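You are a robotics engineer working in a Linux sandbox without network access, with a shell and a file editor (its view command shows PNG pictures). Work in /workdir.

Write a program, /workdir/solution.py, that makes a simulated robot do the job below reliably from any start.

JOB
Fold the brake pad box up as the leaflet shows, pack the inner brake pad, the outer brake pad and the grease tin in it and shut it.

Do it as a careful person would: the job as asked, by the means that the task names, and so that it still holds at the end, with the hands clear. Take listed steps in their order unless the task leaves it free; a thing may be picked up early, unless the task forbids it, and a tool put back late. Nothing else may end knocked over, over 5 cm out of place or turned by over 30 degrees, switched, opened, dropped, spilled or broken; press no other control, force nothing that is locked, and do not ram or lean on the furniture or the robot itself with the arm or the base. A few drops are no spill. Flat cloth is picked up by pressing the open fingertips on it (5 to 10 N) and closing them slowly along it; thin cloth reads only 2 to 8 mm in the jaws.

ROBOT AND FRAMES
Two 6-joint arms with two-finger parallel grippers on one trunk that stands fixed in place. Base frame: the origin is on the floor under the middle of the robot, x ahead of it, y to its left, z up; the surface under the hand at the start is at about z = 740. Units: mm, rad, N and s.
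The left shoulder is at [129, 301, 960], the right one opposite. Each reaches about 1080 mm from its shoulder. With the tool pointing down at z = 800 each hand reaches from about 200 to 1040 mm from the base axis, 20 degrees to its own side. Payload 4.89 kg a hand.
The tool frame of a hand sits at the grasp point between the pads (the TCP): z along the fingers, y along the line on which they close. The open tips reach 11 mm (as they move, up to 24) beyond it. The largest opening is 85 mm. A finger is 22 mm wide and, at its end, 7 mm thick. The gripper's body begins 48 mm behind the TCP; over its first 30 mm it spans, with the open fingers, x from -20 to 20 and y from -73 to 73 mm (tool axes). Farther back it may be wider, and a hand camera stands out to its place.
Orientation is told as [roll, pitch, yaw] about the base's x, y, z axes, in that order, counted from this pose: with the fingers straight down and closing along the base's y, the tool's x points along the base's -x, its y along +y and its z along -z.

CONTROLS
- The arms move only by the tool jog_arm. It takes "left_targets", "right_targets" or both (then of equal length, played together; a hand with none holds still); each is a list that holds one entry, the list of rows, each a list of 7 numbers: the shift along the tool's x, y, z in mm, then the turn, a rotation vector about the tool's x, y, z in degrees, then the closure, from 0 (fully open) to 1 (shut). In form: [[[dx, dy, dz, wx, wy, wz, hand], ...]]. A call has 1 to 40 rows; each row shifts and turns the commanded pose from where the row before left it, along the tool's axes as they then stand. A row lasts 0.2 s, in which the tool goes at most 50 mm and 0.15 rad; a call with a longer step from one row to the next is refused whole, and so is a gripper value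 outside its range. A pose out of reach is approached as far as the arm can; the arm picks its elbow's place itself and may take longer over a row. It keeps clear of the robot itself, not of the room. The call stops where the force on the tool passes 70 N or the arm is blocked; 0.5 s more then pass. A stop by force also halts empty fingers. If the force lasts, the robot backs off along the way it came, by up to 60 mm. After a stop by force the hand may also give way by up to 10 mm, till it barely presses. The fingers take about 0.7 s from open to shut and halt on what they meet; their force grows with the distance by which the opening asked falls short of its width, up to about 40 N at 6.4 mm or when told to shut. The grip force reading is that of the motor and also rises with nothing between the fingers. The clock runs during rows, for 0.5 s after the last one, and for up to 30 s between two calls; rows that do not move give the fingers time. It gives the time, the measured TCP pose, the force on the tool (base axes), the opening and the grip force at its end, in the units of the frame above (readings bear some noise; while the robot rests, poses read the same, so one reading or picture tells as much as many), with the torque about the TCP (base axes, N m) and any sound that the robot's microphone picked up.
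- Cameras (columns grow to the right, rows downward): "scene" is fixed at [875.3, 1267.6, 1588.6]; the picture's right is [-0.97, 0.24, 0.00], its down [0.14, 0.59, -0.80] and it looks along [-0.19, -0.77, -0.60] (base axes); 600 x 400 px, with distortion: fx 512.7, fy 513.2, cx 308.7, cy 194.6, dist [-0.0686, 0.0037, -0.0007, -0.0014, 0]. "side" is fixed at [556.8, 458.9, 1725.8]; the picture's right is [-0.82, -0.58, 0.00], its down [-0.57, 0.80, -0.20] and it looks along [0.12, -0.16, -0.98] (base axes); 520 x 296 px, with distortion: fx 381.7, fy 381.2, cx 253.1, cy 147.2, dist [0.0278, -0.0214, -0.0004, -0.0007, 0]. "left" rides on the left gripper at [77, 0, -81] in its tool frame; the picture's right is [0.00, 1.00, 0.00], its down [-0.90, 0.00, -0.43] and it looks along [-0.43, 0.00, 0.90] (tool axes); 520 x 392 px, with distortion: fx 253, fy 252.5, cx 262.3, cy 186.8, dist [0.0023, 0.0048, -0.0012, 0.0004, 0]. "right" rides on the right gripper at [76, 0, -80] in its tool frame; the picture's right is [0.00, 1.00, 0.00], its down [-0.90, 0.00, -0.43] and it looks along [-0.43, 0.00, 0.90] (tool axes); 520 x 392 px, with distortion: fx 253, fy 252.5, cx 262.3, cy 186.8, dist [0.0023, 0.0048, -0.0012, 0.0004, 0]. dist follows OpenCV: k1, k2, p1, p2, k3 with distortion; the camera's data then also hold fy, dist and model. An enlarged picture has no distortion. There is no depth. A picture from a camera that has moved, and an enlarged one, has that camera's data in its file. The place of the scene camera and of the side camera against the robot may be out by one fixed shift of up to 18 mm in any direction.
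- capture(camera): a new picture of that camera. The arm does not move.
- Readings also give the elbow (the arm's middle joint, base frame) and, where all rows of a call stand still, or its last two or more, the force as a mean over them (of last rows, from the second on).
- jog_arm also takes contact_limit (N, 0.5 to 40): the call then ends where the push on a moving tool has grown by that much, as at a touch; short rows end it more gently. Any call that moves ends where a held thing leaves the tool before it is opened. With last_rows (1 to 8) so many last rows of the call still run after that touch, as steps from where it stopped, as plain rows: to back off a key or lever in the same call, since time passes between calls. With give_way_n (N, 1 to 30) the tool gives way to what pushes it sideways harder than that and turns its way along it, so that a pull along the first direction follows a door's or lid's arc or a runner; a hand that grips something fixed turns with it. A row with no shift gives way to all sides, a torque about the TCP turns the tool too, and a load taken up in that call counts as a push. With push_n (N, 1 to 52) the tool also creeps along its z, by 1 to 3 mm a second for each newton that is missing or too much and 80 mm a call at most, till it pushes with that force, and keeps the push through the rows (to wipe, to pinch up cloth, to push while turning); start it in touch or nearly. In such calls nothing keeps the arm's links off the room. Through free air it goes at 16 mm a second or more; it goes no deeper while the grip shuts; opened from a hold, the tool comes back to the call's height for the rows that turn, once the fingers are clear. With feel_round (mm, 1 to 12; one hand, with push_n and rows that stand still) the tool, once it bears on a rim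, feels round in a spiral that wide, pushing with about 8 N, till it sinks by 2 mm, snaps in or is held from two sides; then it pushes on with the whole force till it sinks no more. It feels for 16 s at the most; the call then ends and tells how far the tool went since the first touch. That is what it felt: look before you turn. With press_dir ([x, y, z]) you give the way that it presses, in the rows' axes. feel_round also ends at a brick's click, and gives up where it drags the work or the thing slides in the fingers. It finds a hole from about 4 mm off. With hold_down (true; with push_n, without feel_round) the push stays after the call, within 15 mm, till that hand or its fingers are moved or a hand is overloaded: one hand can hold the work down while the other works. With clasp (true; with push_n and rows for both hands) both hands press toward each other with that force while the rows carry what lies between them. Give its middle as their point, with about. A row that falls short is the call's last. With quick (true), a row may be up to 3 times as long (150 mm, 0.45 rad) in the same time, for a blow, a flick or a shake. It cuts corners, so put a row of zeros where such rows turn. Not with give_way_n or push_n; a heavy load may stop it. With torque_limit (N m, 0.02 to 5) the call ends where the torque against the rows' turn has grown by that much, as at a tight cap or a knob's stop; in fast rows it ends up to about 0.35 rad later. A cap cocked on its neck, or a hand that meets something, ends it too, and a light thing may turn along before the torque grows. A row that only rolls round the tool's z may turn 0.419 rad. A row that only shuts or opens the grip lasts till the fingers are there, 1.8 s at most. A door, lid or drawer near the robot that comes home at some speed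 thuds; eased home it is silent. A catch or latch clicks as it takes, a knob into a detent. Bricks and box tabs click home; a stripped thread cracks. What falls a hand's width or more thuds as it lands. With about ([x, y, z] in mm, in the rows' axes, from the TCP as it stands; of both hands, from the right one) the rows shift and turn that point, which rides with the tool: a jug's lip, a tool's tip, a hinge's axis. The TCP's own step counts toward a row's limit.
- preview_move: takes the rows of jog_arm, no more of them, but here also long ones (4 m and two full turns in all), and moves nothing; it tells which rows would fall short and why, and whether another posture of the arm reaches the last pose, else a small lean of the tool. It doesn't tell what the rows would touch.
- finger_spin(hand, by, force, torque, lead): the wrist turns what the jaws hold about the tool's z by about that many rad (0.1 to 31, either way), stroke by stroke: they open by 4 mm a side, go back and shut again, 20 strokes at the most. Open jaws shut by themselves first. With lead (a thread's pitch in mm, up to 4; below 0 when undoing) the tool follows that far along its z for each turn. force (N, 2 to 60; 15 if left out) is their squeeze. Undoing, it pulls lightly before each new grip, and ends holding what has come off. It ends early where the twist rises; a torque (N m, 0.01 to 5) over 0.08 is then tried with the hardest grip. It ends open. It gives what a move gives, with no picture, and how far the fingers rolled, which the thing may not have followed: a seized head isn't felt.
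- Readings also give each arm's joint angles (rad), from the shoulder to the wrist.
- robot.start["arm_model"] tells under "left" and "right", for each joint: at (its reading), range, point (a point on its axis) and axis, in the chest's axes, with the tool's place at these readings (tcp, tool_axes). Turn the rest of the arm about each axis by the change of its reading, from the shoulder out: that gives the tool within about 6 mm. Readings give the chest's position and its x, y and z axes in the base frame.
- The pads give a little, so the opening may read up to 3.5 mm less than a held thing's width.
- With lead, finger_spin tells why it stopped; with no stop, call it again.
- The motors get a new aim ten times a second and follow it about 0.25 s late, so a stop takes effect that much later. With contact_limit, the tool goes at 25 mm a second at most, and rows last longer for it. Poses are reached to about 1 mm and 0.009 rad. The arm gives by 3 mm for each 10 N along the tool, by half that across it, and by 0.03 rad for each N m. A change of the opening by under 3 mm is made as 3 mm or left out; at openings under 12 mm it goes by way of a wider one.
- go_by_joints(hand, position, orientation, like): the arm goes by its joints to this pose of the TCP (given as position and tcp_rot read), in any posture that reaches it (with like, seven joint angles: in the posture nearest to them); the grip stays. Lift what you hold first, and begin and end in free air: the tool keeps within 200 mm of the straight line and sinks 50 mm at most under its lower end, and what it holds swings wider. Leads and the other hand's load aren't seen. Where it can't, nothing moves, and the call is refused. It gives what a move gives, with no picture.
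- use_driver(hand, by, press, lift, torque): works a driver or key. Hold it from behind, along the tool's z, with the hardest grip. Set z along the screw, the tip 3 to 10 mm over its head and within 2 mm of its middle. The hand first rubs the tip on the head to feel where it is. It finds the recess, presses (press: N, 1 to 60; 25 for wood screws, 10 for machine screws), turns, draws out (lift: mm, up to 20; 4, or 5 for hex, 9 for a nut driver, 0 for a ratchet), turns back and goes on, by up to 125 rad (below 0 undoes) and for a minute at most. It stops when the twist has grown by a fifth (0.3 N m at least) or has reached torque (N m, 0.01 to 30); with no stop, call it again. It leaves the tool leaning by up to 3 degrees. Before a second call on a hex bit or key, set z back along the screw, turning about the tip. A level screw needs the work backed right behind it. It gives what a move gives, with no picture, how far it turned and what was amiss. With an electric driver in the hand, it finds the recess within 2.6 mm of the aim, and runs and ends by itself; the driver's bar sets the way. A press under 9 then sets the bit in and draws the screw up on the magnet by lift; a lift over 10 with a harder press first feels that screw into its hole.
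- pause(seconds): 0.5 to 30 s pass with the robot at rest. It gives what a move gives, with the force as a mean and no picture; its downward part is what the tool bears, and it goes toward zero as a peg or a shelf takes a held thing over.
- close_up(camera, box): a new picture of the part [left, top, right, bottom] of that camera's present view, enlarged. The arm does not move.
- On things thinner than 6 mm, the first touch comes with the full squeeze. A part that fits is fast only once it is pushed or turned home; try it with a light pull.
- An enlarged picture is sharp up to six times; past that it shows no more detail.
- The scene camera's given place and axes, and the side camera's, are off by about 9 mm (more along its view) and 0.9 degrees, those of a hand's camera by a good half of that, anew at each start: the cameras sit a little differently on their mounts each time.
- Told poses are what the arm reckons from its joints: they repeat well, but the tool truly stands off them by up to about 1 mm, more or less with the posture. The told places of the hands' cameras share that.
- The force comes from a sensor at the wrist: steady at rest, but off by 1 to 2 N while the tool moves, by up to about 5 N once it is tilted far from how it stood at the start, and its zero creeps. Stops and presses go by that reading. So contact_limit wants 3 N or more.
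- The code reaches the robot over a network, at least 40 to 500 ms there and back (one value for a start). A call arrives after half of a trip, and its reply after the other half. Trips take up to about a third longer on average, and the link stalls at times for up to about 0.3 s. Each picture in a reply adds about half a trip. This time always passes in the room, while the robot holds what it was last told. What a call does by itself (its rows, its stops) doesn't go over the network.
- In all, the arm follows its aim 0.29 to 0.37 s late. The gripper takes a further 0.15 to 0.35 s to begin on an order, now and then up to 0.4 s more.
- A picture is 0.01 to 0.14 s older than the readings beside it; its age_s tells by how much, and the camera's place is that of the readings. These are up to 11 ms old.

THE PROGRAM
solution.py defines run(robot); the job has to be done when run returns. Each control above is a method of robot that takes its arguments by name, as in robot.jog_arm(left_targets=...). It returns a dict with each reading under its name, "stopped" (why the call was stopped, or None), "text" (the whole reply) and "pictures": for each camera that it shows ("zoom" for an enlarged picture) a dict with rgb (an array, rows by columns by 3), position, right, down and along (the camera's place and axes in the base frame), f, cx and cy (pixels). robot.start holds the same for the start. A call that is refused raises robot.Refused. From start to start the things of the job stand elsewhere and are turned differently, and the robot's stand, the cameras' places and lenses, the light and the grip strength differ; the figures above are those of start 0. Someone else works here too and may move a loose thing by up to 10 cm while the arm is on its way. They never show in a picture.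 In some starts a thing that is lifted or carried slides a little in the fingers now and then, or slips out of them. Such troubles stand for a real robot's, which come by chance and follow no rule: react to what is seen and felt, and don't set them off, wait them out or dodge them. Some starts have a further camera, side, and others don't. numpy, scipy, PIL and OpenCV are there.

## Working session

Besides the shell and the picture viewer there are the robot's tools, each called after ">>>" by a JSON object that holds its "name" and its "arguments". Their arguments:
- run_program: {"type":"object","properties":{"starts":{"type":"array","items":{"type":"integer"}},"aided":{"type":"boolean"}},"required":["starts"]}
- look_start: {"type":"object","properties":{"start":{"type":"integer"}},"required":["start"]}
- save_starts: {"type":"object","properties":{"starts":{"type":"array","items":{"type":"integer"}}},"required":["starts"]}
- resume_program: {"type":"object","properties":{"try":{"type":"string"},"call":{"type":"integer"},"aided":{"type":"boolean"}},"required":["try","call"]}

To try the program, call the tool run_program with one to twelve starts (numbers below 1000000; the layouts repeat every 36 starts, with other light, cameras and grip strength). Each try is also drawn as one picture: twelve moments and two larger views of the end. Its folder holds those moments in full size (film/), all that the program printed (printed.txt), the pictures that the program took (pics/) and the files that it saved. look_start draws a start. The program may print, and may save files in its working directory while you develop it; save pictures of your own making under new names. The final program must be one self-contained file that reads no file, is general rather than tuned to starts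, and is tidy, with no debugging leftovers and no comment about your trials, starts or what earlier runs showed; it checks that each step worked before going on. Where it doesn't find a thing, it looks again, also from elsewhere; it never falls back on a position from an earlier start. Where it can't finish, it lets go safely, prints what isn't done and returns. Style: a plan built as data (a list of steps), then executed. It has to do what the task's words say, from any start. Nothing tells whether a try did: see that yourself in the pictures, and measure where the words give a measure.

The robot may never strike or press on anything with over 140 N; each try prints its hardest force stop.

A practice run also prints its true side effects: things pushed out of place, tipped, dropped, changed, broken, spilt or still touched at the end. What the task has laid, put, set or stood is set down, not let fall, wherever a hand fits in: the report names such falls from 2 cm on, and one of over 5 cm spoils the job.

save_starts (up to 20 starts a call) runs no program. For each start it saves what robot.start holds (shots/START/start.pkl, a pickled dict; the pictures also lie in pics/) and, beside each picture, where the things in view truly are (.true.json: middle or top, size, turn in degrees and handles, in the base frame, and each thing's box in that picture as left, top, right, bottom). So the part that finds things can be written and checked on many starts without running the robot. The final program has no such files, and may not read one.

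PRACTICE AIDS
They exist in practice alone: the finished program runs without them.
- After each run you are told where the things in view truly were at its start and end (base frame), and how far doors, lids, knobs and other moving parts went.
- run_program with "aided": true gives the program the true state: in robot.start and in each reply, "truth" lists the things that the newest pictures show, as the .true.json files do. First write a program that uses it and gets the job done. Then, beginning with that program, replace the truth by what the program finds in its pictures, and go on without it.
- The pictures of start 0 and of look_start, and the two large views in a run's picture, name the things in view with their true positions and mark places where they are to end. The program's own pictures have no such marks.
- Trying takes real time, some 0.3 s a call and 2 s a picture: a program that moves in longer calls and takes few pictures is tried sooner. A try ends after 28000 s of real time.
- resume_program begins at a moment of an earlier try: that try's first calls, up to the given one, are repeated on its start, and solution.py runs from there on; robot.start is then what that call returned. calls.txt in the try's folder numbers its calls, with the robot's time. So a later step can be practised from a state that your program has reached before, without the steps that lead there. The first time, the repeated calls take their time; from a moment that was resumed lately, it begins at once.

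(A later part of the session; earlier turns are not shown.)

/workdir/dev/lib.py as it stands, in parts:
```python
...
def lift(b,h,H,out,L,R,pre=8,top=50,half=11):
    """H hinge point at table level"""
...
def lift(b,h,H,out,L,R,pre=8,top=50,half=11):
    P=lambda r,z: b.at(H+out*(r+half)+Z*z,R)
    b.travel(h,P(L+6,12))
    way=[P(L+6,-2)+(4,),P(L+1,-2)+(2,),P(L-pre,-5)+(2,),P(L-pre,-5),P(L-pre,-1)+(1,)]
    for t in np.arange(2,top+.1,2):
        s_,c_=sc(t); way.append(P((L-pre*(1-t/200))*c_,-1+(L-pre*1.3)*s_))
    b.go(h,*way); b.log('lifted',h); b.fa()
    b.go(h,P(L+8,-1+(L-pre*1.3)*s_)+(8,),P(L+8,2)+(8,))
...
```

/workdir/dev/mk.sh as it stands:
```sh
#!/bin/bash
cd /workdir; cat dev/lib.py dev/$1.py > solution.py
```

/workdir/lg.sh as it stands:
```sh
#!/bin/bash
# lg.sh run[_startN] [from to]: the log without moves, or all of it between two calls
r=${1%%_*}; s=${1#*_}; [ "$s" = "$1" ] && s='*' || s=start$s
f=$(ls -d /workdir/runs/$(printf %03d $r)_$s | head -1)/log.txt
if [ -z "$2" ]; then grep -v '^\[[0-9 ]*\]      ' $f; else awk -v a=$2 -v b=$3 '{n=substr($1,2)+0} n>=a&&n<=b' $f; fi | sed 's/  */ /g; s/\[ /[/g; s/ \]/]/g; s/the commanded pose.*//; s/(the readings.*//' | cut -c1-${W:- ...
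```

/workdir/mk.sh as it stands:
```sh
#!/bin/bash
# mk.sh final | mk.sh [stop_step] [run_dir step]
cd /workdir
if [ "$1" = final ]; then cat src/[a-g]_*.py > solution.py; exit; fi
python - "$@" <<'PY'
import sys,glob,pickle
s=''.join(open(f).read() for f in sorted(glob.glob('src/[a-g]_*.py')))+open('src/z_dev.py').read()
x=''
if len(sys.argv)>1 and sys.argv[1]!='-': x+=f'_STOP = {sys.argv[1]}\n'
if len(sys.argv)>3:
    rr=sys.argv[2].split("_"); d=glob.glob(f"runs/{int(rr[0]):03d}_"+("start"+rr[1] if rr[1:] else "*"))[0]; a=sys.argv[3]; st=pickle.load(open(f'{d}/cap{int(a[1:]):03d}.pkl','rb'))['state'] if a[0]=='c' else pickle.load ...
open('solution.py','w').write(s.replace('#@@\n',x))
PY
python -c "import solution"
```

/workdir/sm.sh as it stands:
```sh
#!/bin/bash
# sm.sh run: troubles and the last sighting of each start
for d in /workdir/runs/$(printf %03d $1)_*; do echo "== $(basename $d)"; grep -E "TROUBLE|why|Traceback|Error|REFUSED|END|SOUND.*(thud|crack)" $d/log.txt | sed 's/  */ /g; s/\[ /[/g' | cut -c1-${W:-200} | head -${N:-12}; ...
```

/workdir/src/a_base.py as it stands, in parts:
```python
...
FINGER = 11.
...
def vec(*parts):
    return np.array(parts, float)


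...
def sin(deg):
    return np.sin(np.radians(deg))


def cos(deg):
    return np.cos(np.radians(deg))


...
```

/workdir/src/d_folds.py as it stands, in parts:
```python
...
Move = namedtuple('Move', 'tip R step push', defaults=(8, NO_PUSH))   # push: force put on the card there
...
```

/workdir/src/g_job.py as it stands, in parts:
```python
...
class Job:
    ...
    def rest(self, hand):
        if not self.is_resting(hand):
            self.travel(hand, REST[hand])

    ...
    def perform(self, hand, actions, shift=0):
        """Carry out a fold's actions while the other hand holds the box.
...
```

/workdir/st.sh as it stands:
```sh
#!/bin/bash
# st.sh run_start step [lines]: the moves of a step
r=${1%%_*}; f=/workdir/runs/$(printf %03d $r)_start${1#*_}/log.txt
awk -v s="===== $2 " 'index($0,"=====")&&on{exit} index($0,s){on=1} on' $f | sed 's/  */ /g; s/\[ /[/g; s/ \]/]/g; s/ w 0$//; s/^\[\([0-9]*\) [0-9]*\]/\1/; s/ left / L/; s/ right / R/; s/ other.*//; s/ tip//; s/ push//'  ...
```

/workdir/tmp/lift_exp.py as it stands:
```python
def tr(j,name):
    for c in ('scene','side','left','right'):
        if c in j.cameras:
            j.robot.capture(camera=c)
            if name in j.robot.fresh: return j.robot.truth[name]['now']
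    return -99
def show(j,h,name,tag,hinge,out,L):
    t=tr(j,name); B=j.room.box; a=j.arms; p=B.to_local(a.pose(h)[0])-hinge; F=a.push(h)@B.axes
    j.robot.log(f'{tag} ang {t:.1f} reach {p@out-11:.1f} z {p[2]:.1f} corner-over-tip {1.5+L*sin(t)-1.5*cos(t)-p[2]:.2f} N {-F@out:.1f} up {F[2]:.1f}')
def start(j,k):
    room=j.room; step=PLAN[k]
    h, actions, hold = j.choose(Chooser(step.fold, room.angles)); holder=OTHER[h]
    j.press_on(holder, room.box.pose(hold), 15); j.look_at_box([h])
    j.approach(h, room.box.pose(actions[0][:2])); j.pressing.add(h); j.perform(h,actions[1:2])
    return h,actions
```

>>> {"name": "resume_program", "arguments": {"try": "070_start5", "call": 261, "aided": true}}

```text
start 5: the program ran to its end; ended at 716 s after 57 calls; force stops 0; side effects: pad box lid is still touched; picture: runs/071_start5/film.png
truly, at the start (base frame, mm): brake pad box middle [679.0, -114.0, 741.0], turned 95.0 degrees; inner brake pad middle [1067.0, -221.0, 749.0], turned -16.0 degrees; brake pad box inside top [677.0, -115.0, 743.0], turned 95.0 degrees; outer brake pad middle [831.0, -358.0, 749.0], turned 57.0 degrees; grease tin middle [668.0, -373.0, 749.0], turned 80.0 degrees; brake pad box right back ear middle [575.0, -10.0, 741.0], turned to 0.0 degrees (shut 90.0, open 0.0); brake pad box right lid wing middle [482.0, -27.0, 741.0], turned to 0.0 degrees (shut 90.0, open 0.0); brake pad box right side middle [670.0, -2.0, 741.0], turned to 0.0 degrees (shut 90.0, open 0.0); brake pad box back wall middle [583.0, -122.0, 741.0], turned to -0.0 degrees (shut 90.0, open 0.0); brake pad box right front ear middle [767.0, 6.0, 741.0], turned to -0.0 degrees (shut 90.0, open 0.0); brake pad box lid middle [493.0, -129.0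, 741.0], turned to 0.0 degrees (shut 90.0, open 0.0); brake pad box left lid wing middle [499.0, -232.0, 741.0], turned to 0.0 degrees (shut 90.0, open 0.0); box leaflet middle [727.0, -534.0, 873.0], turned 180.0 degrees; brake pad box left back ear middle [593.0, -235.0, 741.0], turned to 0.0 degrees (shut 90.0, open 0.0); brake pad box lid flap middle [407.0, -136.0, 741.0], turned to 0.0 degrees (shut 90.0, open 0.0); brake pad box front wall middle [774.0, -107.0, 741.0], turned to -0.0 degrees (shut 90.0, open 0.0)
truly, at the end (base frame, mm): brake pad box middle [596.0, -123.0, 742.0], turned 101.0 degrees; inner brake pad middle [1067.0, -221.0, 749.0], turned -16.0 degrees; brake pad box inside top [594.0, -123.0, 743.0], turned 101.0 degrees; outer brake pad middle [831.0, -358.0, 749.0], turned 57.0 degrees; grease tin middle [668.0, -373.0, 749.0], turned 80.0 degrees; brake pad box lid middle [413.0, -159.0, 741.0], turned to 0.2 degrees (shut 90.0, open 0.0); brake pad box left lid wing middle [431.0, -261.0, 742.0], turned to 3.2 degrees (shut 90.0, open 0.0); brake pad box right lid wing middle [390.0, -59.0, 742.0], turned to 0.7 degrees (shut 90.0, open 0.0); brake pad box back wall middle [502.0, -142.0, 741.0], turned to -0.2 degrees (shut 90.0, open 0.0); brake pad box right back ear middle [512.0, -72.0, 762.0], turned to 86.4 degrees (shut 90.0, open 0.0); brake pad box lid flap middle [329.0, -176.0, 741.0], turned to 0.2 degrees (shut 90.0, open 0.0); brake pad box left back ear middle [538.0, -202.0, 762.0], turned to 87.4 degrees (shut 90.0, open 0.0); brake pad box right side middle [578.0, -33.0, 763.0], turned to 91.5 degrees (shut 90.0, open 0.0); brake pad box left side middle [614.0, -212.0, 763.0], turned to 91.7 degrees (shut 90.0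, open 0.0); brake pad box inner wall middle [662.0, -109.0, 763.0], turned to 88.1 degrees (shut 90.0, open 0.0); brake pad box right front ear middle [653.0, -46.0, 762.0], turned to 89.6 degrees (shut 90.0, open 0.0)
truly, parts that move: brake pad box right back ear turns from 90 (shut) to 0 (open) degrees: 0 at the start, -78.9 to 156 on the way, 86.4 at the end; brake pad box right lid wing turns from 90 (shut) to 0 (open) degrees: 0 at the start, 0 to 0.7 on the way, 0.7 at the end; brake pad box right side turns from 90 (shut) to 0 (open) degrees: 0 at the start, 0 to 160.9 on the way, 91.5 at the end; brake pad box back wall turns from 90 (shut) to 0 (open) degrees: -0 at the start, -0.2 to 0.3 on the way, -0.2 at the end; brake pad box right front ear turns from 90 (shut) to 0 (open) degrees: -0 at the start, -78.9 to 156.5 on the way, 89.6 at the end; brake pad box lid turns from 90 (shut) to 0 (open) degrees: 0 at the start, -0.2 to 0.2 on the way, 0.2 at the end; brake pad box left lid wing turns from 90 (shut) to 0 (open) degrees: 0 at the start, 0 to 17.2 on the way, 3.2 at the end; brake pad box left back ear turns from 90 (shut) to 0 (open) degrees: 0 at the start, -78.9 to 158.1 on the way, 87.4 at the end
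```

```bash
cd /workdir; ./lg.sh 71_5 | grep -v "jog\|capture" | tail -30; cat src/z_dev.py | head -85
```

```text
[269 667] see share 0.98 moved 1.8 box [596.2 -123.1] 101.8 err [-1.1 0.] -0.2 | fw=91/89? wt=90/91? iw=90/88 ls=94/92 lfe=91 lbe=89/88 rs=95/92 rfe=87/90 rbe=87/86
[282 688] sq ang 0.2 reach 33.7 z 0.0 corner-over-tip 0.11 N 22.4 up -3.2
[284 689] r2 ang 0.2 reach 33.5 z 0.1 corner-over-tip 0.01 N 22.0 up -0.4
[286 690] r6 ang 3.4 reach 33.3 z 1.9 corner-over-tip 0.15 N 21.6 up 1.1
[288 692] r10 ang 6.5 reach 32.8 z 3.7 corner-over-tip 0.23 N 20.5 up 0.2
[290 693] r14 ang 7.9 reach 32.8 z 4.8 corner-over-tip -0.02 N 19.9 up 1.6
[292 694] r20 ang 13.3 reach 32.1 z 8.1 corner-over-tip -0.08 N 19.1 up 1.3
[294 696] wait ang 13.3 reach 32.1 z 8.1 corner-over-tip -0.08 N 19.1 up 1.7
[296 698] wait ang 13.3 reach 32.0 z 8.1 corner-over-tip -0.08 N 18.9 up 1.3
[298 700] wait ang 13.3 reach 32.0 z 8.1 corner-over-tip -0.08 N 18.7 up 1.1
[300 701] wait ang 13.3 reach 32.0 z 8.1 corner-over-tip -0.08 N 18.4 up 0.9
[302 703] wait ang 13.3 reach 31.8 z 8.1 corner-over-tip -0.08 N 18.2 up 0.9
[304 704] on ang 17.2 reach 31.4 z 10.3 corner-over-tip 0.02 N 16.4 up 1.7
[306 706] on ang 3.2 reach 26.8 z 12.8 corner-over-tip -10.86 N 0.6 up -0.2
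[308 707] on ang 3.2 reach 26.7 z 15.2 corner-over-tip -13.26 N 0.6 up 0.1
[310 708] on ang 3.2 reach 26.0 z 17.6 corner-over-tip -15.66 N 0.6 up 0.1
[312 710] on ang 3.2 reach 24.7 z 19.1 corner-over-tip -17.16 N 1.1 up 0.3
[314 711] on ang 3.2 reach 23.1 z 20.6 corner-over-tip -18.66 N 0.9 up 0.4
[316 712] on ang 3.2 reach 21.3 z 22.4 corner-over-tip -20.46 N 0.1 up 0.6
[318 716] on ang 3.2 reach 44.1 z 23.9 corner-over-tip -21.96 N 0.5 up 0.5
[318 716] END cpu 2


# ================================================================ DEV HOOK
import pickle as _pk, time as _time, traceback as _tb, base64 as _b64
np.set_printoptions(suppress=True, precision=1, linewidth=200)
_RESUME = None
_STOP = None
#@@
_N = {'left lid wing': 'left wing', 'right lid wing': 'right wing', 'lid flap': 'flap'}
class _Rob:
    def __init__(s, robot):
        s.r = robot; s.start = robot.start; s.Refused = robot.Refused; s.n = 0; s.t = robot.start['t']; s.truth = {}; s.f = open('log.txt', 'w'); s.caps = 0
        s.note(robot.start)
    def log(s, *a): print(f'[{s.n} {s.t:.0f}]', *a, file=s.f, flush=True)
    def note(s, r):
        s.t = r.get('t', s.t); s.fresh = set()
        for t in r.get('truth') or []:
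            k = t['name'].replace('brake pad box ', ''); k = _N.get(k, k); s.truth[k] = t; s.fresh.add(k)
        for l in r.get('text', '').split('\n'):
            if 'sound' in l.lower() or 'heard' in l.lower(): s.log('SOUND', l)
    def __getattr__(s, name):
        def call(**kw):
            try: r = getattr(s.r, name)(**kw)
            except s.Refused as e: s.n += 1; s.log('REFUSED', e); raise
            s.n += 1; s.note(r); return r
        return call
def _pl(p): return None if p is None else (p.origin.tolist(), float(p.yaw))
def _lp(p): return None if p is None else Place(np.array(p[0]), p[1])
def _state(j):
    r = j.room
    return dict(box=_pl(r.box), table=_pl(r.table), leaflet=_pl(r.leaflet), angles={k: float(v) for k, v in r.angles.items()}, things={k: _pl(v) for k, v in r.things.items()},
                cams={k: (c.error.tolist(), None if c.table_colour is None else c.table_colour.tolist()) for k, c in j.cameras.items()}, creased=list(j.creased), named=list(j.named), packed=list(j.packed), done=list(j.done),
                aim={h: (j.arms.aim[h][0].tolist(), j.arms.aim[h][1].tolist()) for h in HANDS}, closure={h: float(v) for h, v in j.arms.closure.items()}, zero={h: v.tolist() for h, v in j.arms.zero.items()}, n=j.robot.n)
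def _load(j, d):
    r = j.room; r.box, r.table, r.leaflet = _lp(d['box']), _lp(d['table']), _lp(d['leaflet']); r.angles = d['angles']; r.things = {k: _lp(v) for k, v in d['things'].items()}
    j.cameras = {}
    for k, (e, c) in d['cams'].items():
        j.cameras[k] = Camera(5, .5) if k in HANDS else Camera(12, .9); j.cameras[k].error = np.array(e); j.cameras[k].table_colour = None if c is None else np.array(c, np.float32)
    for h in HANDS: j.cameras[h].known = len(d['done']) > 2
    j.creased, j.named, j.packed, j.done = d['creased'], set(d['named']), d['packed'], d['done']
    j.arms.aim = {h: (np.array(a), np.array(b)) for h, (a, b) in d['aim'].items()}; j.arms.closure = d['closure']; j.arms.zero = {h: np.array(v) for h, v in d['zero'].items()}; j.robot.n = d['n']
def _truebox(R):
    t = R.truth.get('brake pad box')
    if not t: return None
    return Place(vec(*t['centre'][:2], 740), t['yaw'])
def _cmp(j):
    R, r = j.robot, j.room; t = _truebox(R); s = f'box {r.box.origin[:2]} {r.box.yaw:.1f}'
    if t: s += f' err {t.to_local(r.box.origin)[:2]} {wrap(r.box.yaw - t.yaw):.1f}'
    return s + ' | ' + ' '.join(f"{''.join(w[0] for w in k.split()) if ' ' in k else k}={r.angles[k]:.0f}" + (f"/{R.truth[k]['now']:.0f}" + '?' * (k not in R.fresh) if k in R.truth else '') for k in PANELS
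                                if k in j.creased or abs(R.truth.get(k, {}).get('now', 0)) > 3)
def _wrap(cls, name, after=None, before=None):
    old = getattr(cls, name)
    def new(self, *a, **k):
        if before: before(self, *a, **k)
        out = old(self, *a, **k)
        if after: after(self, out, *a, **k)
        return out
    setattr(cls, name, new)
def _cap(j, view, camera):
    R = j.robot; R.caps += 1; p = dict(view.picture); p['rgb'] = cv2.imencode('.png', p['rgb'])[1].tobytes()
    _pk.dump(dict(picture=p, camera=camera, state=_state(j), balls=[j.arms.posture(h).balls[0] for h in HANDS], truth={k: R.truth[k] for k in R.truth}, fresh=R.fresh, poses={h: j.arms.pose(h) for h in HANDS}), open(f'cap{R.n:03d}.pkl', 'wb'))
_wrap(Job, 'capture', _cap)
_wrap(Job, 'see_box', lambda j, out, *a, **k: j.robot.log(f'see share {_LAST[0].share:.2f} moved {out:.1f}', _cmp(j)))
def _thing(j, out, name):
    p, t = j.room.things[name], j.robot.truth.get(name)
    j.robot.log('thing', name, p.origin, round(p.yaw, 1), *(['err', p.origin[:2] - t['centre'][:2], round((p.yaw - t['yaw'] + 90) % 180 - 90, 1)] if t else []))
_wrap(Job, 'look_at_thing', _thing)
_wrap(Job, 'slide', None, lambda j, c, places, f: j.robot.log('slide', list(c), f, places[0].origin[:2], round(places[0].yaw), '->', places[-1].origin[:2], round(places[-1].yaw)))
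_JOB = [None]; _LAST = [None]
def _play(a, out, paths, limit=None):
    j = _JOB[0]; b = j.room.box
    for h in paths:
        tip = a.pose(h)[0]
        if b is not None and tip[2] < 830: j.robot.log('    ', h, len(paths[h]), 'tip', b.to_local(tip), 'aim', b.to_local(a.aim[h][0]), 'push', a.push(h) @ b.axes, 'other', a.push(OTHER[h]) @ b.axes, f'w {a.opening(h):.0f}')
_wrap(Arms, 'play', _play)
def _logged(name, show):
    old = globals()[name]
    def new(*a, **k):
        t0 = _time.process_time(); out = old(*a, **k); show(out, _time.process_time() - t0, *a); return out
    globals()[name] = new
def _sb(out, dt, *a): _LAST[0] = out; (out.share < .8 or dt > 4) and _JOB[0].robot.log(f'  sight_box share {out.share:.2f} cpu {dt:.1f}')
_logged('sight_box', _sb)
_logged('sight_thing', lambda out, dt, v, s, p: _JOB[0].robot.log(f'  sight_thing {out[0].origin} {out[0].yaw:.1f} score {out[1]:.2f} from {p.origin} {p.yaw:.1f}'))
_logged('read_label', lambda out, dt, *a: _JOB[0].robot.log('  label', out))
_logged('work_place', lambda out, dt, *a: _JOB[0].robot.log('  work_place', out, f'cpu {dt:.1f}'))
```

```bash
cd /workdir; cat exp.sh; (cat tmp/lift_exp.py; cat <<'EOF'
def exp(j):
    h,actions=start(j,8); lift=actions[2]; hinge,out,length=vec(-87,200,0),-X,34.7; R=actions[0].R
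    def sh(tag): show(j,h,'left wing',tag,hinge,out,length)
    def swung(t):
        push = -np.interp(t, (36,52), (25, 12)) * (cos(t) * out + 1.0 * sin(t) * Z) - 0 * Z
        return Move(hinge + out * (length*cos(t) + FINGER) + length*sin(t) * Z, R, 4, push)
    s=j.perform(h,lift.moves); sh('sq')
    for t0,t1 in ((0,12),(14,20),(22,26),(28,32),(34,38),(40,44),(46,52)):
        j.perform(h,[swung(t) for t in range(t0,t1+1,2)],s); sh(f'r{t1}')
    j.perform(h,lift.rest[-1:],s); sh('off')
EOF
) | ./exp.sh 70_5 8
```

```text
#!/bin/bash
# exp.sh run step < code defining exp(j)
cd /workdir; ./mk.sh - $1 $2; cat - >> solution.py; printf '\ndef _run(robot):\n    exp(Job(robot))\n' >> solution.py; python -c "import solution"
runs/070_start5 call 261
```

>>> {"name": "resume_program", "arguments": {"try": "070_start5", "call": 261, "aided": true}}

```text
start 5: the program ran to its end; ended at 702 s after 38 calls; force stops 0; side effects: pad box lid is still touched; picture: runs/072_start5/film.png
truly, at the start (base frame, mm): brake pad box middle [679.0, -114.0, 741.0], turned 95.0 degrees; inner brake pad middle [1067.0, -221.0, 749.0], turned -16.0 degrees; brake pad box inside top [677.0, -115.0, 743.0], turned 95.0 degrees; outer brake pad middle [831.0, -358.0, 749.0], turned 57.0 degrees; grease tin middle [668.0, -373.0, 749.0], turned 80.0 degrees; brake pad box right back ear middle [575.0, -10.0, 741.0], turned to 0.0 degrees (shut 90.0, open 0.0); brake pad box right lid wing middle [482.0, -27.0, 741.0], turned to 0.0 degrees (shut 90.0, open 0.0); brake pad box right side middle [670.0, -2.0, 741.0], turned to 0.0 degrees (shut 90.0, open 0.0); brake pad box back wall middle [583.0, -122.0, 741.0], turned to -0.0 degrees (shut 90.0, open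 0.0); brake pad box right front ear middle [767.0, 6.0, 741.0], turned to -0.0 degrees (shut 90.0, open 0.0); brake pad box lid middle [493.0, -129.0, 741.0], turned to 0.0 degrees (shut 90.0, open 0.0); brake pad box left lid wing middle [499.0, -232.0, 741.0], turned to 0.0 degrees (shut 90.0, open 0.0); box leaflet middle [727.0, -534.0, 873.0], turned 180.0 degrees; brake pad box left back ear middle [593.0, -235.0, 741.0], turned to 0.0 degrees (shut 90.0, open 0.0); brake pad box lid flap middle [407.0, -136.0, 741.0], turned to 0.0 degrees (shut 90.0, open 0.0); brake pad box front wall middle [774.0, -107.0, 741.0], turned to -0.0 degrees (shut 90.0, open 0.0)
truly, at the end (base frame, mm): brake pad box middle [596.0, -122.0, 742.0], turned 101.0 degrees; inner brake pad middle [1067.0, -221.0, 749.0], turned -16.0 degrees; brake pad box inside top [594.0, -122.0, 743.0], turned 101.0 degrees; outer brake pad middle [831.0, -358.0, 749.0], turned 57.0 degrees; grease tin middle [668.0, -373.0, 749.0], turned 80.0 degrees; brake pad box lid middle [413.0, -159.0, 741.0], turned to 0.2 degrees (shut 90.0, open 0.0); brake pad box left lid wing middle [430.0, -259.0, 747.0], turned to 20.2 degrees (shut 90.0, open 0.0); brake pad box right lid wing middle [390.0, -58.0, 742.0], turned to 0.7 degrees (shut 90.0, open 0.0); brake pad box back wall middle [502.0, -141.0, 741.0], turned to -0.2 degrees (shut 90.0, open 0.0); brake pad box right back ear middle [512.0, -71.0, 762.0], turned to 86.4 degrees (shut 90.0, open 0.0); brake pad box lid flap middle [329.0, -175.0, 741.0], turned to 0.2 degrees (shut 90.0, open 0.0); brake pad box left back ear middle [538.0, -201.0, 762.0], turned to 87.4 degrees (shut 90.0, open 0.0); brake pad box right side middle [578.0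, -33.0, 763.0], turned to 91.5 degrees (shut 90.0, open 0.0); brake pad box left side middle [613.0, -211.0, 763.0], turned to 91.7 degrees (shut 90.0, open 0.0); brake pad box inner wall middle [662.0, -109.0, 763.0], turned to 88.1 degrees (shut 90.0, open 0.0); brake pad box wall top middle [665.0, -108.0, 785.0], turned to 91.0 degrees (shut 90.0, open 0.0)
truly, parts that move: brake pad box right back ear turns from 90 (shut) to 0 (open) degrees: 0 at the start, 0 to 86.4 on the way, 86.4 at the end; brake pad box right lid wing turns from 90 (shut) to 0 (open) degrees: 0 at the start, 0 to 0.7 on the way, 0.7 at the end; brake pad box right side turns from 90 (shut) to 0 (open) degrees: 0 at the start, 0 to 91.5 on the way, 91.5 at the end; brake pad box back wall turns from 90 (shut) to 0 (open) degrees: -0 at the start, -0.2 to -0 on the way, -0.2 at the end; brake pad box right front ear turns from 90 (shut) to 0 (open) degrees: -0 at the start, -0 to -0 on the way, -0 at the end; brake pad box lid turns from 90 (shut) to 0 (open) degrees: 0 at the start, -0.1 to 0.2 on the way, 0.2 at the end; brake pad box left lid wing turns from 90 (shut) to 0 (open) degrees: 0 at the start, 0 to 48.2 on the way, 20.2 at the end; brake pad box left back ear turns from 90 (shut) to 0 (open) degrees: 0 at the start, 0 to 87.5 on the way, 87.4 at the end
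```

```bash
cd /workdir; ./lg.sh 72_5 | grep "ang" | tail -30; ./sm.sh 70 | cut -c1-200 | head -60
```

```text
[283 689] sq ang 0.1 reach 34.0 z 0.2 corner-over-tip -0.15 N 24.1 up -3.4
[285 691] r12 ang 8.1 reach 32.3 z 4.8 corner-over-tip 0.10 N 23.3 up 0.4
[287 693] r20 ang 14.6 reach 31.5 z 8.8 corner-over-tip -0.01 N 23.3 up 0.0
[289 694] r26 ang 20.5 reach 30.4 z 12.2 corner-over-tip 0.04 N 22.5 up -1.2
[291 696] r32 ang 25.7 reach 29.3 z 14.9 corner-over-tip 0.29 N 24.1 up -4.3
[293 697] r38 ang 31.1 reach 27.7 z 18.1 corner-over-tip 0.03 N 21.4 up -5.6
[295 699] r44 ang 38.4 reach 25.2 z 21.9 corner-over-tip -0.03 N 17.4 up -5.5
[297 700] r52 ang 48.2 reach 21.7 z 25.9 corner-over-tip 0.47 N 11.4 up -3.6
[299 702] off ang 20.2 reach 41.7 z 23.3 corner-over-tip -11.23 N 0.4 up -0.1
== 070_start10
[482 1147] TROUBLE the left hand came down at the wrong height ['choose', 'make_room', 'slide_box', 'slide', 'press_on']
[495 1180] TROUBLE the left hand came down at the wrong height ['choose', 'make_room', 'slide_box', 'slide', 'press_on']
[508 1213] TROUBLE the left hand came down at the wrong height ['choose', 'make_room', 'slide_box', 'slide', 'press_on']
[521 1247] TROUBLE the left hand came down at the wrong height ['choose', 'make_room', 'slide_box', 'slide', 'press_on']
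[534 1280] TROUBLE the left hand came down at the wrong height ['choose', 'make_room', 'slide_box', 'slide', 'press_on']
[539 1297] END cpu 35
[538 1292] see share 0.96 moved 0.7 box [618.5 -95.8] 98.4 err [ 0.1 -0.5] 0.4 | fw=91/89? wt=90/92 iw=90/87 bw=29/30 lid=17/17 flap=60/54 ls=94/90? lfe=91/90? lbe=89/87 lw=95/91 rs=94/91 rfe=93/90 rb
== 070_start5
[128 300] TROUBLE the fold doesn't go home ['run', 'carry_out', 'carry_out', '<lambda>', 'crease', 'perform']
[285 711] TROUBLE the fold doesn't go home ['run', 'carry_out', 'carry_out', '<lambda>', 'crease', 'perform']
[371 932] TROUBLE the card has slipped from the finger ['run', 'carry_out', 'carry_out', '<lambda>', 'crease', 'perform']
[392 972] TROUBLE stopped in row 4 (right hand): the force on the tool passed its limit ['perform', 'lift_edge', 'perform', 'go', 'play']
[392 972] why ['stopped in row 4 (right hand): the force on the tool passed its limit at 70 N (the readings are from after the stop); the commanded pose is now the measured one'] gap [43.]
[418 1018] TROUBLE the finger doesn't meet the card where it should ['carry_out', '<lambda>', 'crease', 'perform', 'lift_edge', 'perform']
[443 1062] TROUBLE stopped in row 5 (right hand): the force on the tool passed its limit ['perform', 'lift_edge', 'perform', 'go', 'play']
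[443 1062] why ['stopped in row 5 (right hand): the force on the tool passed its limit at 70 N (the readings are from after the stop); the commanded pose is now the measured one'] gap [42.]
[469 1107] TROUBLE the finger doesn't meet the card where it should ['carry_out', '<lambda>', 'crease', 'perform', 'lift_edge', 'perform']
[475 1122] END cpu 24
[474 1117] see share 0.92 moved 1.3 box [ 601.8 -121.2] 102.1 err [-0.1 0.2] 0.1 | fw=91/89 wt=90/91 iw=90/88 flap=-0/56? ls=94/92 lfe=91/90? lbe=89/87 lw=92/92 rs=95/91 rfe=87/90? rbe=87/86 rw=93/92
== 070_start6
[439 1054] TROUBLE the box has been moved ['<module>', 'run', 'run', 'carry_out', 'carry_out', 'shut']
[460 1109] TROUBLE stopped in row 3 (right hand): the force on the tool changed by as muc ['carry_out', 'carry_out', 'shut', 'go', 'play']
[460 1109] why ["stopped in row 3 (right hand): the force on the tool changed by as much as was asked; the commanded pose now lies on the row's line, as far along as the tool got"] gap [64.]
[483 1175] TROUBLE stopped in row 3 (right hand): the force on the tool changed by as muc ['carry_out', 'carry_out', 'shut', 'go', 'play']
[483 1175] why ["stopped in row 3 (right hand): the force on the tool changed by as much as was asked; the commanded pose now lies on the row's line, as far along as the tool got"] gap [65.]
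[506 1239] TROUBLE stopped in row 3 (right hand): the force on the tool changed by as muc ['carry_out', 'carry_out', 'shut', 'go', 'play']
[506 1239] why ["stopped in row 3 (right hand): the force on the tool changed by as much as was asked; the commanded pose now lies on the row's line, as far along as the tool got"] gap [66.]
[529 1304] TROUBLE stopped in row 3 (right hand): the force on the tool changed by as muc ['carry_out', 'carry_out', 'shut', 'go', 'play']
[529 1304] why ["stopped in row 3 (right hand): the force on the tool changed by as much as was asked; the commanded pose now lies on the row's line, as far along as the tool got"] gap [67.]
[535 1318] END cpu 30
[534 1314] see share 0.99 moved 3.2 box [ 502.7 -104.6] 260.0 err [-0.3 -0.3] 0.0 | fw=89/89 wt=90/88 iw=90/91 bw=87/86 lid=84/85 flap=56/90 ls=95/91? lfe=90/90? lbe=87/89? lw=98/92 rs=94/91 rfe=90/90
== 070_start7
[470 1204] END cpu 28
[469 1200] see share 1.00 moved 1.6 box [611.7 168.6] 131.2 err [ 0.7 -0.2] 0.2 | fw=90/89 wt=90/90 iw=90/90 bw=90/87 lid=89/94 flap=85/86 ls=94/90? lfe=88/90? lbe=87/89 lw=95/93? rs=95/91 rfe=87/90 r
== 070_start8
[418 1079] TROUBLE the left arm has no free way ['carry_out', '<lambda>', 'crease', 'approach', 'travel', 'follow']
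[431 1124] TROUBLE the left arm has no free way ['carry_out', '<lambda>', 'crease', 'approach', 'travel', 'follow']
[445 1169] TROUBLE the left arm has no free way ['carry_out', '<lambda>', 'crease', 'approach', 'travel', 'follow']
[458 1215] TROUBLE the left arm has no free way ['carry_out', '<lambda>', 'crease', 'approach', 'travel', 'follow']
[472 1260] TROUBLE the left arm has no free way ['carry_out', '<lambda>', 'crease', 'approach', 'travel', 'follow']
[478 1286] END cpu 66
[477 1280] see share 1.00 moved 1.5 box [572.5 185.7] 169.7 err [ 0.6 -0.6] -0.3 | fw=90/89? wt=90/89 iw=90/90 bw=-1/-0 lid=16/14 flap=57/54 ls=93/91 lfe=87/90? lbe=87/87 lw=91/91 rs=94/92 rfe=87/90? 
== 070_start9
[428 1020] TROUBLE the edge keeps slipping off the finger ['carry_out', 'carry_out', '<lambda>', 'crease', 'perform', 'lift_edge']
[484 1125] TROUBLE the edge keeps slipping off the finger ['carry_out', 'carry_out', '<lambda>', 'crease', 'perform', 'lift_edge']
[542 1232] TROUBLE the edge keeps slipping off the finger ['carry_out', 'carry_out', '<lambda>', 'crease', 'perform', 'lift_edge']
[600 1339] TROUBLE the edge keeps slipping off the finger ['carry_out', 'carry_out', '<lambda>', 'crease', 'perform', 'lift_edge']
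[606 1354] END cpu 29
[605 1350] see share 1.00 moved 1.3 box [619.4 -77.9] 97.2 err [1.2 0.5] 0.2 | fw=90/89? wt=90/90 iw=90/89 lid=15/15 flap=60/56 ls=94/91 lfe=88/90? lbe=91/87 lw=93/91 rs=94/91 rfe=91/90? rbe=90/86 rw=
```

```bash
cd /workdir; W=230 ./st.sh 70_9 11 45; grep -h "lid turns\|wall turns" runs/070_start*/*.txt | head -20; ls runs/070_start9 | head -20
```

```text
350 ===== 11 crease the lid
351 L8 [-7.3 -38. 61.] aim [-7.6 -37.6 61.3] [0.3 0.1 0.1]
352 L3 [-8.1 -37.4 60.9] aim [-7.6 -37.6 61.3] [0.1 0.1 0.]
353 L7 [-8.1 -37.3 11.7] aim [-7.6 -37.6 11.3] [0.2 0.4 0.]
354 L2 [-8.2 -37.2 4.7] aim [-7.6 -37.6 3.3] [-0.1 0.4 -2.6]
355 L2 [-8.2 -37.2 4.2] aim [-7.6 -37.6 -4.5] [-2.6 -2.8 -17.9]
356 L1 [-8.2 -37.3 4.3] aim [-7.6 -37.6 -2.6] [-2.2 -2.1 -14.6]
358 see share 0.99 moved 1.1 box [620. -76.4] 97.4 err [-0.4 0.] 0.4 | fw=90/89 wt=90/90 iw=90/89 flap=60/56? ls=94/92 lfe=88/90 lbe=91/87 lw=93/91? rs=94/91 rfe=91/90 rbe=90/87 rw=99/94?
359 R14 [0.2 293. 57.4] aim [-0. 293.5 57.] [0.4 0.2 -0.1]
360 R3 [-0.1 293.7 56.4] aim [-0. 293.5 57.] [0.1 0.8 0.3]
361 R6 [0.2 293.9 11.8] aim [-0. 293.5 12.] [-0.7 -0.8 -0.3]
362 L6 [-8. -36.6 4.5] aim [-4.2 -28.7 -23.2] [4.3 10.2 -47.7]
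363 L2 [-8.1 -36.6 4.4] aim [-5.9 -31.3 -20.1] [-1.9 2.8 -43.9]
364 L1 [-8.1 -36.5 4.4] aim [-5.2 -30.2 -21.4] [-0.4 5.9 -47.]
365 R5 [-0.1 294.9 0.] aim [-0.2 294.1 -1.5] [0.3 -1.7 -3.4]
366 R10 [-0.3 268.6 0.] aim [-0.5 268.6 -2.9] [0.6 -2. -7.9]
367 R4 [-0.2 267.3 0.] aim [0.1 263.1 0.1] [0.9 -11.8 -2.5]
368 R1 [-0.2 267.3 -0.1] aim [-0.3 263.7 -0.7] [-2.7 -10.4 -3.8]
369 R1 [-0.3 267.3 0.] aim [0.6 263.4 -0.5] [1.3 -12.7 -4.8]
370 R1 [-0.3 267.2 -0.1] aim [0.1 264.1 -0.5] [0.3 -10. -4.2]
371 R21 [-0.2 260.8 46.] aim [-0.1 257.3 46.1] [0.4 -9.2 -1.6]
376 L8 [-9.9 -39.6 5.8] aim [-9.8 -39.7 6.2] [0. 0. 0.]
377 L5 [-10.2 -38.9 65.8] aim [-9.8 -39.7 66.2] [0.3 0.2 0.6]
379 see share 1.00 moved 0.6 box [620.4 -76.7] 97.3 err [0.4 0.6] 0.3 | fw=90/89? wt=90/90 iw=90/89 lid=12/13 flap=60/56 ls=94/91 lfe=88/90? lbe=91/87 lw=93/91 rs=94/91 rfe=91/90? rbe=90/87 rw=99/94
380 L8 [-7.4 -38.3 61.4] aim [-7.6 -37.6 61.3] [0.4 0.3 0.1]
381 L3 [-7.5 -37.5 61.] aim [-7.6 -37.6 61.3] [0.2 -0.1 0.4]
382 L7 [-7.5 -37.3 11.] aim [-7.6 -37.6 11.3] [0.1 0.4 -0.7]
383 L2 [-7.7 -37.2 4.5] aim [-7.6 -37.6 3.3] [-0.4 -0.3 -4.4]
384 L2 [-7.7 -37.3 4.2] aim [-7.6 -37.6 -3.3] [-3.1 -3.1 -16.6]
386 see share 0.95 moved 2.2 box [619.5 -77.8] 97.0 err [-0.5 2.6] -0.0 | fw=90/89 wt=90/90 iw=90/89 lid=12/13 flap=60/56? ls=94/91 lfe=88/90 lbe=91/87 lw=93/91? rs=94/91 rfe=91/90 rbe=90/87 rw=99/94?
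387 R14 [0.7 294.1 57.5] aim [-0. 293.5 57.] [-0. -0.9 0.1]
388 R3 [0.1 293.1 56.6] aim [-0. 293.5 57.] [-0.4 -0.8 0.]
389 R6 [-0.3 292.7 11.7] aim [-0. 293.5 12.] [0.3 0.4 0.2]
390 L6 [-6.7 -38.5 4.2] aim [-2.4 -30.9 -22.9] [3.6 9.9 -47.8]
391 L2 [-6.6 -38.5 4.1] aim [-3.9 -33.4 -19.8] [-0.1 3.5 -43.8]
392 R5 [-0.2 293.6 -0.1] aim [-0.2 294.1 -1.5] [0.8 -0.5 -4.2]
393 R10 [-0.6 267.9 -0.1] aim [-0.5 268.6 -2.9] [1.5 -1.3 -7.5]
394 R4 [-0.2 263.2 0.2] aim [0.1 263.1 0.1] [-0.1 -2.8 -0.8]
395 R1 [-0.2 262. -0.3] aim [0.1 259.8 0.1] [2. -9. -3.]
396 R1 [-0.3 261.9 -0.3] aim [-0.5 259.1 -0.1] [-1.9 -10. -4.2]
397 R1 [-0.3 261.7 0.] aim [0.1 258.6 0.2] [1.6 -11. -2.6]
398 R21 [0.1 251.8 46.4] aim [-0.1 251.8 46.8] [0. -0.7 0.4]
399 R3 [0.4 273.1 46.4] aim [-0.1 273.8 46.8] [0.1 -0. -0.1]
400 R9 [-0.8 293.5 -0.1] aim [-0.2 294.1 -1.5] [2.3 -2. -6.2]
401 R1 [-0.9 293.5 -0.1] aim [-0.2 294.1 -0.7] [2.3 -2.1 -6.4]
calls.txt
cap001.pkl
cap002.pkl
cap003.pkl
cap004.pkl
cap007.pkl
cap022.pkl
cap050.pkl
cap074.pkl
cap090.pkl
cap093.pkl
cap095.pkl
cap097.pkl
cap100.pkl
cap102.pkl
cap104.pkl
cap113.pkl
cap135.pkl
cap144.pkl
cap163.pkl
```

```bash
cd /workdir; for s in 6 7 10; do W=200 ./st.sh 70_$s 11 40 | tail -9; done
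```

```text
296 R5 [-0.9 292.3 0.2] aim [0.1 292.7 -2.6] [-0. -0.4 -3.7]
297 R12 [-1.2 267.6 0.1] aim [0.2 265.9 -5.1] [1.6 -7.1 -6.9]
298 R2 [-1.1 267.5 0.2] aim [-0.7 262.4 -4.8] [-0.9 -13.2 -5.]
299 R1 [-1.1 267.5 0.2] aim [-0.1 263.6 -3.7] [1.7 -13.9 -2.7]
300 R1 [-1.1 267.4 0.1] aim [-0.7 264.4 -3.9] [0.3 -11.5 -3.4]
301 R21 [-1.5 260.1 46.8] aim [-0.4 256.7 43.5] [0.4 -10.8 -1.5]
306 L6 [0.3 -40.8 5.1] aim [0.6 -39.9 3.4] [2.3 0.6 -4.2]
307 L5 [0.6 -40.1 63.9] aim [0.6 -39.9 63.4] [0.6 -0.4 0.6]
309 see share 0.99 moved 0.7 box [518.3 -106.5] 276.8 err [-0.5 0.3] -0.2 | fw=89/89 wt=90/88 iw=90/91 lid=14/14 flap=56/52? ls=95/91 lfe=90/90 lbe=87/86 lw=98/94 rs=94/92 rfe=90/90? rbe=89/86 rw=96/9
339 L1 [-8.2 -36. 4.3] aim [-5.2 -31.3 -17.5] [-0.2 4. -46.6]
340 R5 [-0.3 294.4 -0.1] aim [0.1 294.2 -1.7] [0.6 -1.6 -3.9]
341 R11 [-0.4 268.9 0.] aim [0.1 268.8 -3.4] [0. -1.6 -6.9]
342 R4 [-0.2 268.2 0.4] aim [-0.3 263.4 0.2] [-0.3 -15.5 -3.2]
343 R1 [-0.2 268.2 0.3] aim [-0. 265.5 -1.] [0.1 -10.2 -3.8]
344 R21 [-0.1 261.6 46.4] aim [0.1 258.8 45.5] [1.4 -8.1 -1.4]
349 L6 [-10.6 -38.3 5.] aim [-11.2 -37.8 4.6] [0.3 -0.6 -1.7]
350 L5 [-10.4 -38. 65.1] aim [-11.2 -37.8 64.6] [0.2 -0.1 -0.1]
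352 see share 0.97 moved 2.3 box [609.3 165.3] 131.0 err [0.6 1.7] 0.0 | fw=90/89? wt=90/90 iw=90/90 lid=13/14 flap=58/56 ls=94/90 lfe=88/90? lbe=87/87 lw=95/93 rs=95/92 rfe=87/90? rbe=87/86 rw=94/91
360 R10 [-0. 269.3 -0.8] aim [-0.4 268.6 -2.9] [0.9 -1.5 -7.2]
361 R4 [-0.2 268.7 -0.6] aim [0.1 263.1 0.1] [-0.5 -12.2 -2.9]
362 R1 [-0.2 268.7 -0.6] aim [0.2 263.8 -0.4] [-0.3 -12.3 -3.]
363 R1 [-0.2 268.6 -0.7] aim [0.2 264.5 -1.] [2.1 -11.9 -5.8]
364 R1 [-0.2 268.6 -0.7] aim [-0.4 264.7 -0.6] [0.6 -10.1 -4.7]
365 R21 [-0.4 261.7 45.5] aim [-0.6 258. 46.1] [0.2 -7.7 -1.8]
370 L7 [-9.6 -40.1 5.] aim [-9.8 -40.3 5.9] [-0.1 0. 0.5]
371 L5 [-9.3 -40.5 64.8] aim [-9.8 -40.3 65.9] [0.1 -0.2 0.5]
373 see share 1.00 moved 0.8 box [615.6 -94.7] 98.1 err [0.4 0.3] 0.1 | fw=91/89? wt=90/92 iw=90/87? lid=15/15 flap=60/54 ls=94/90 lfe=91/90 lbe=89/87 lw=95/91 rs=94/91 rfe=93/90? rbe=89/86 rw=97/93
```

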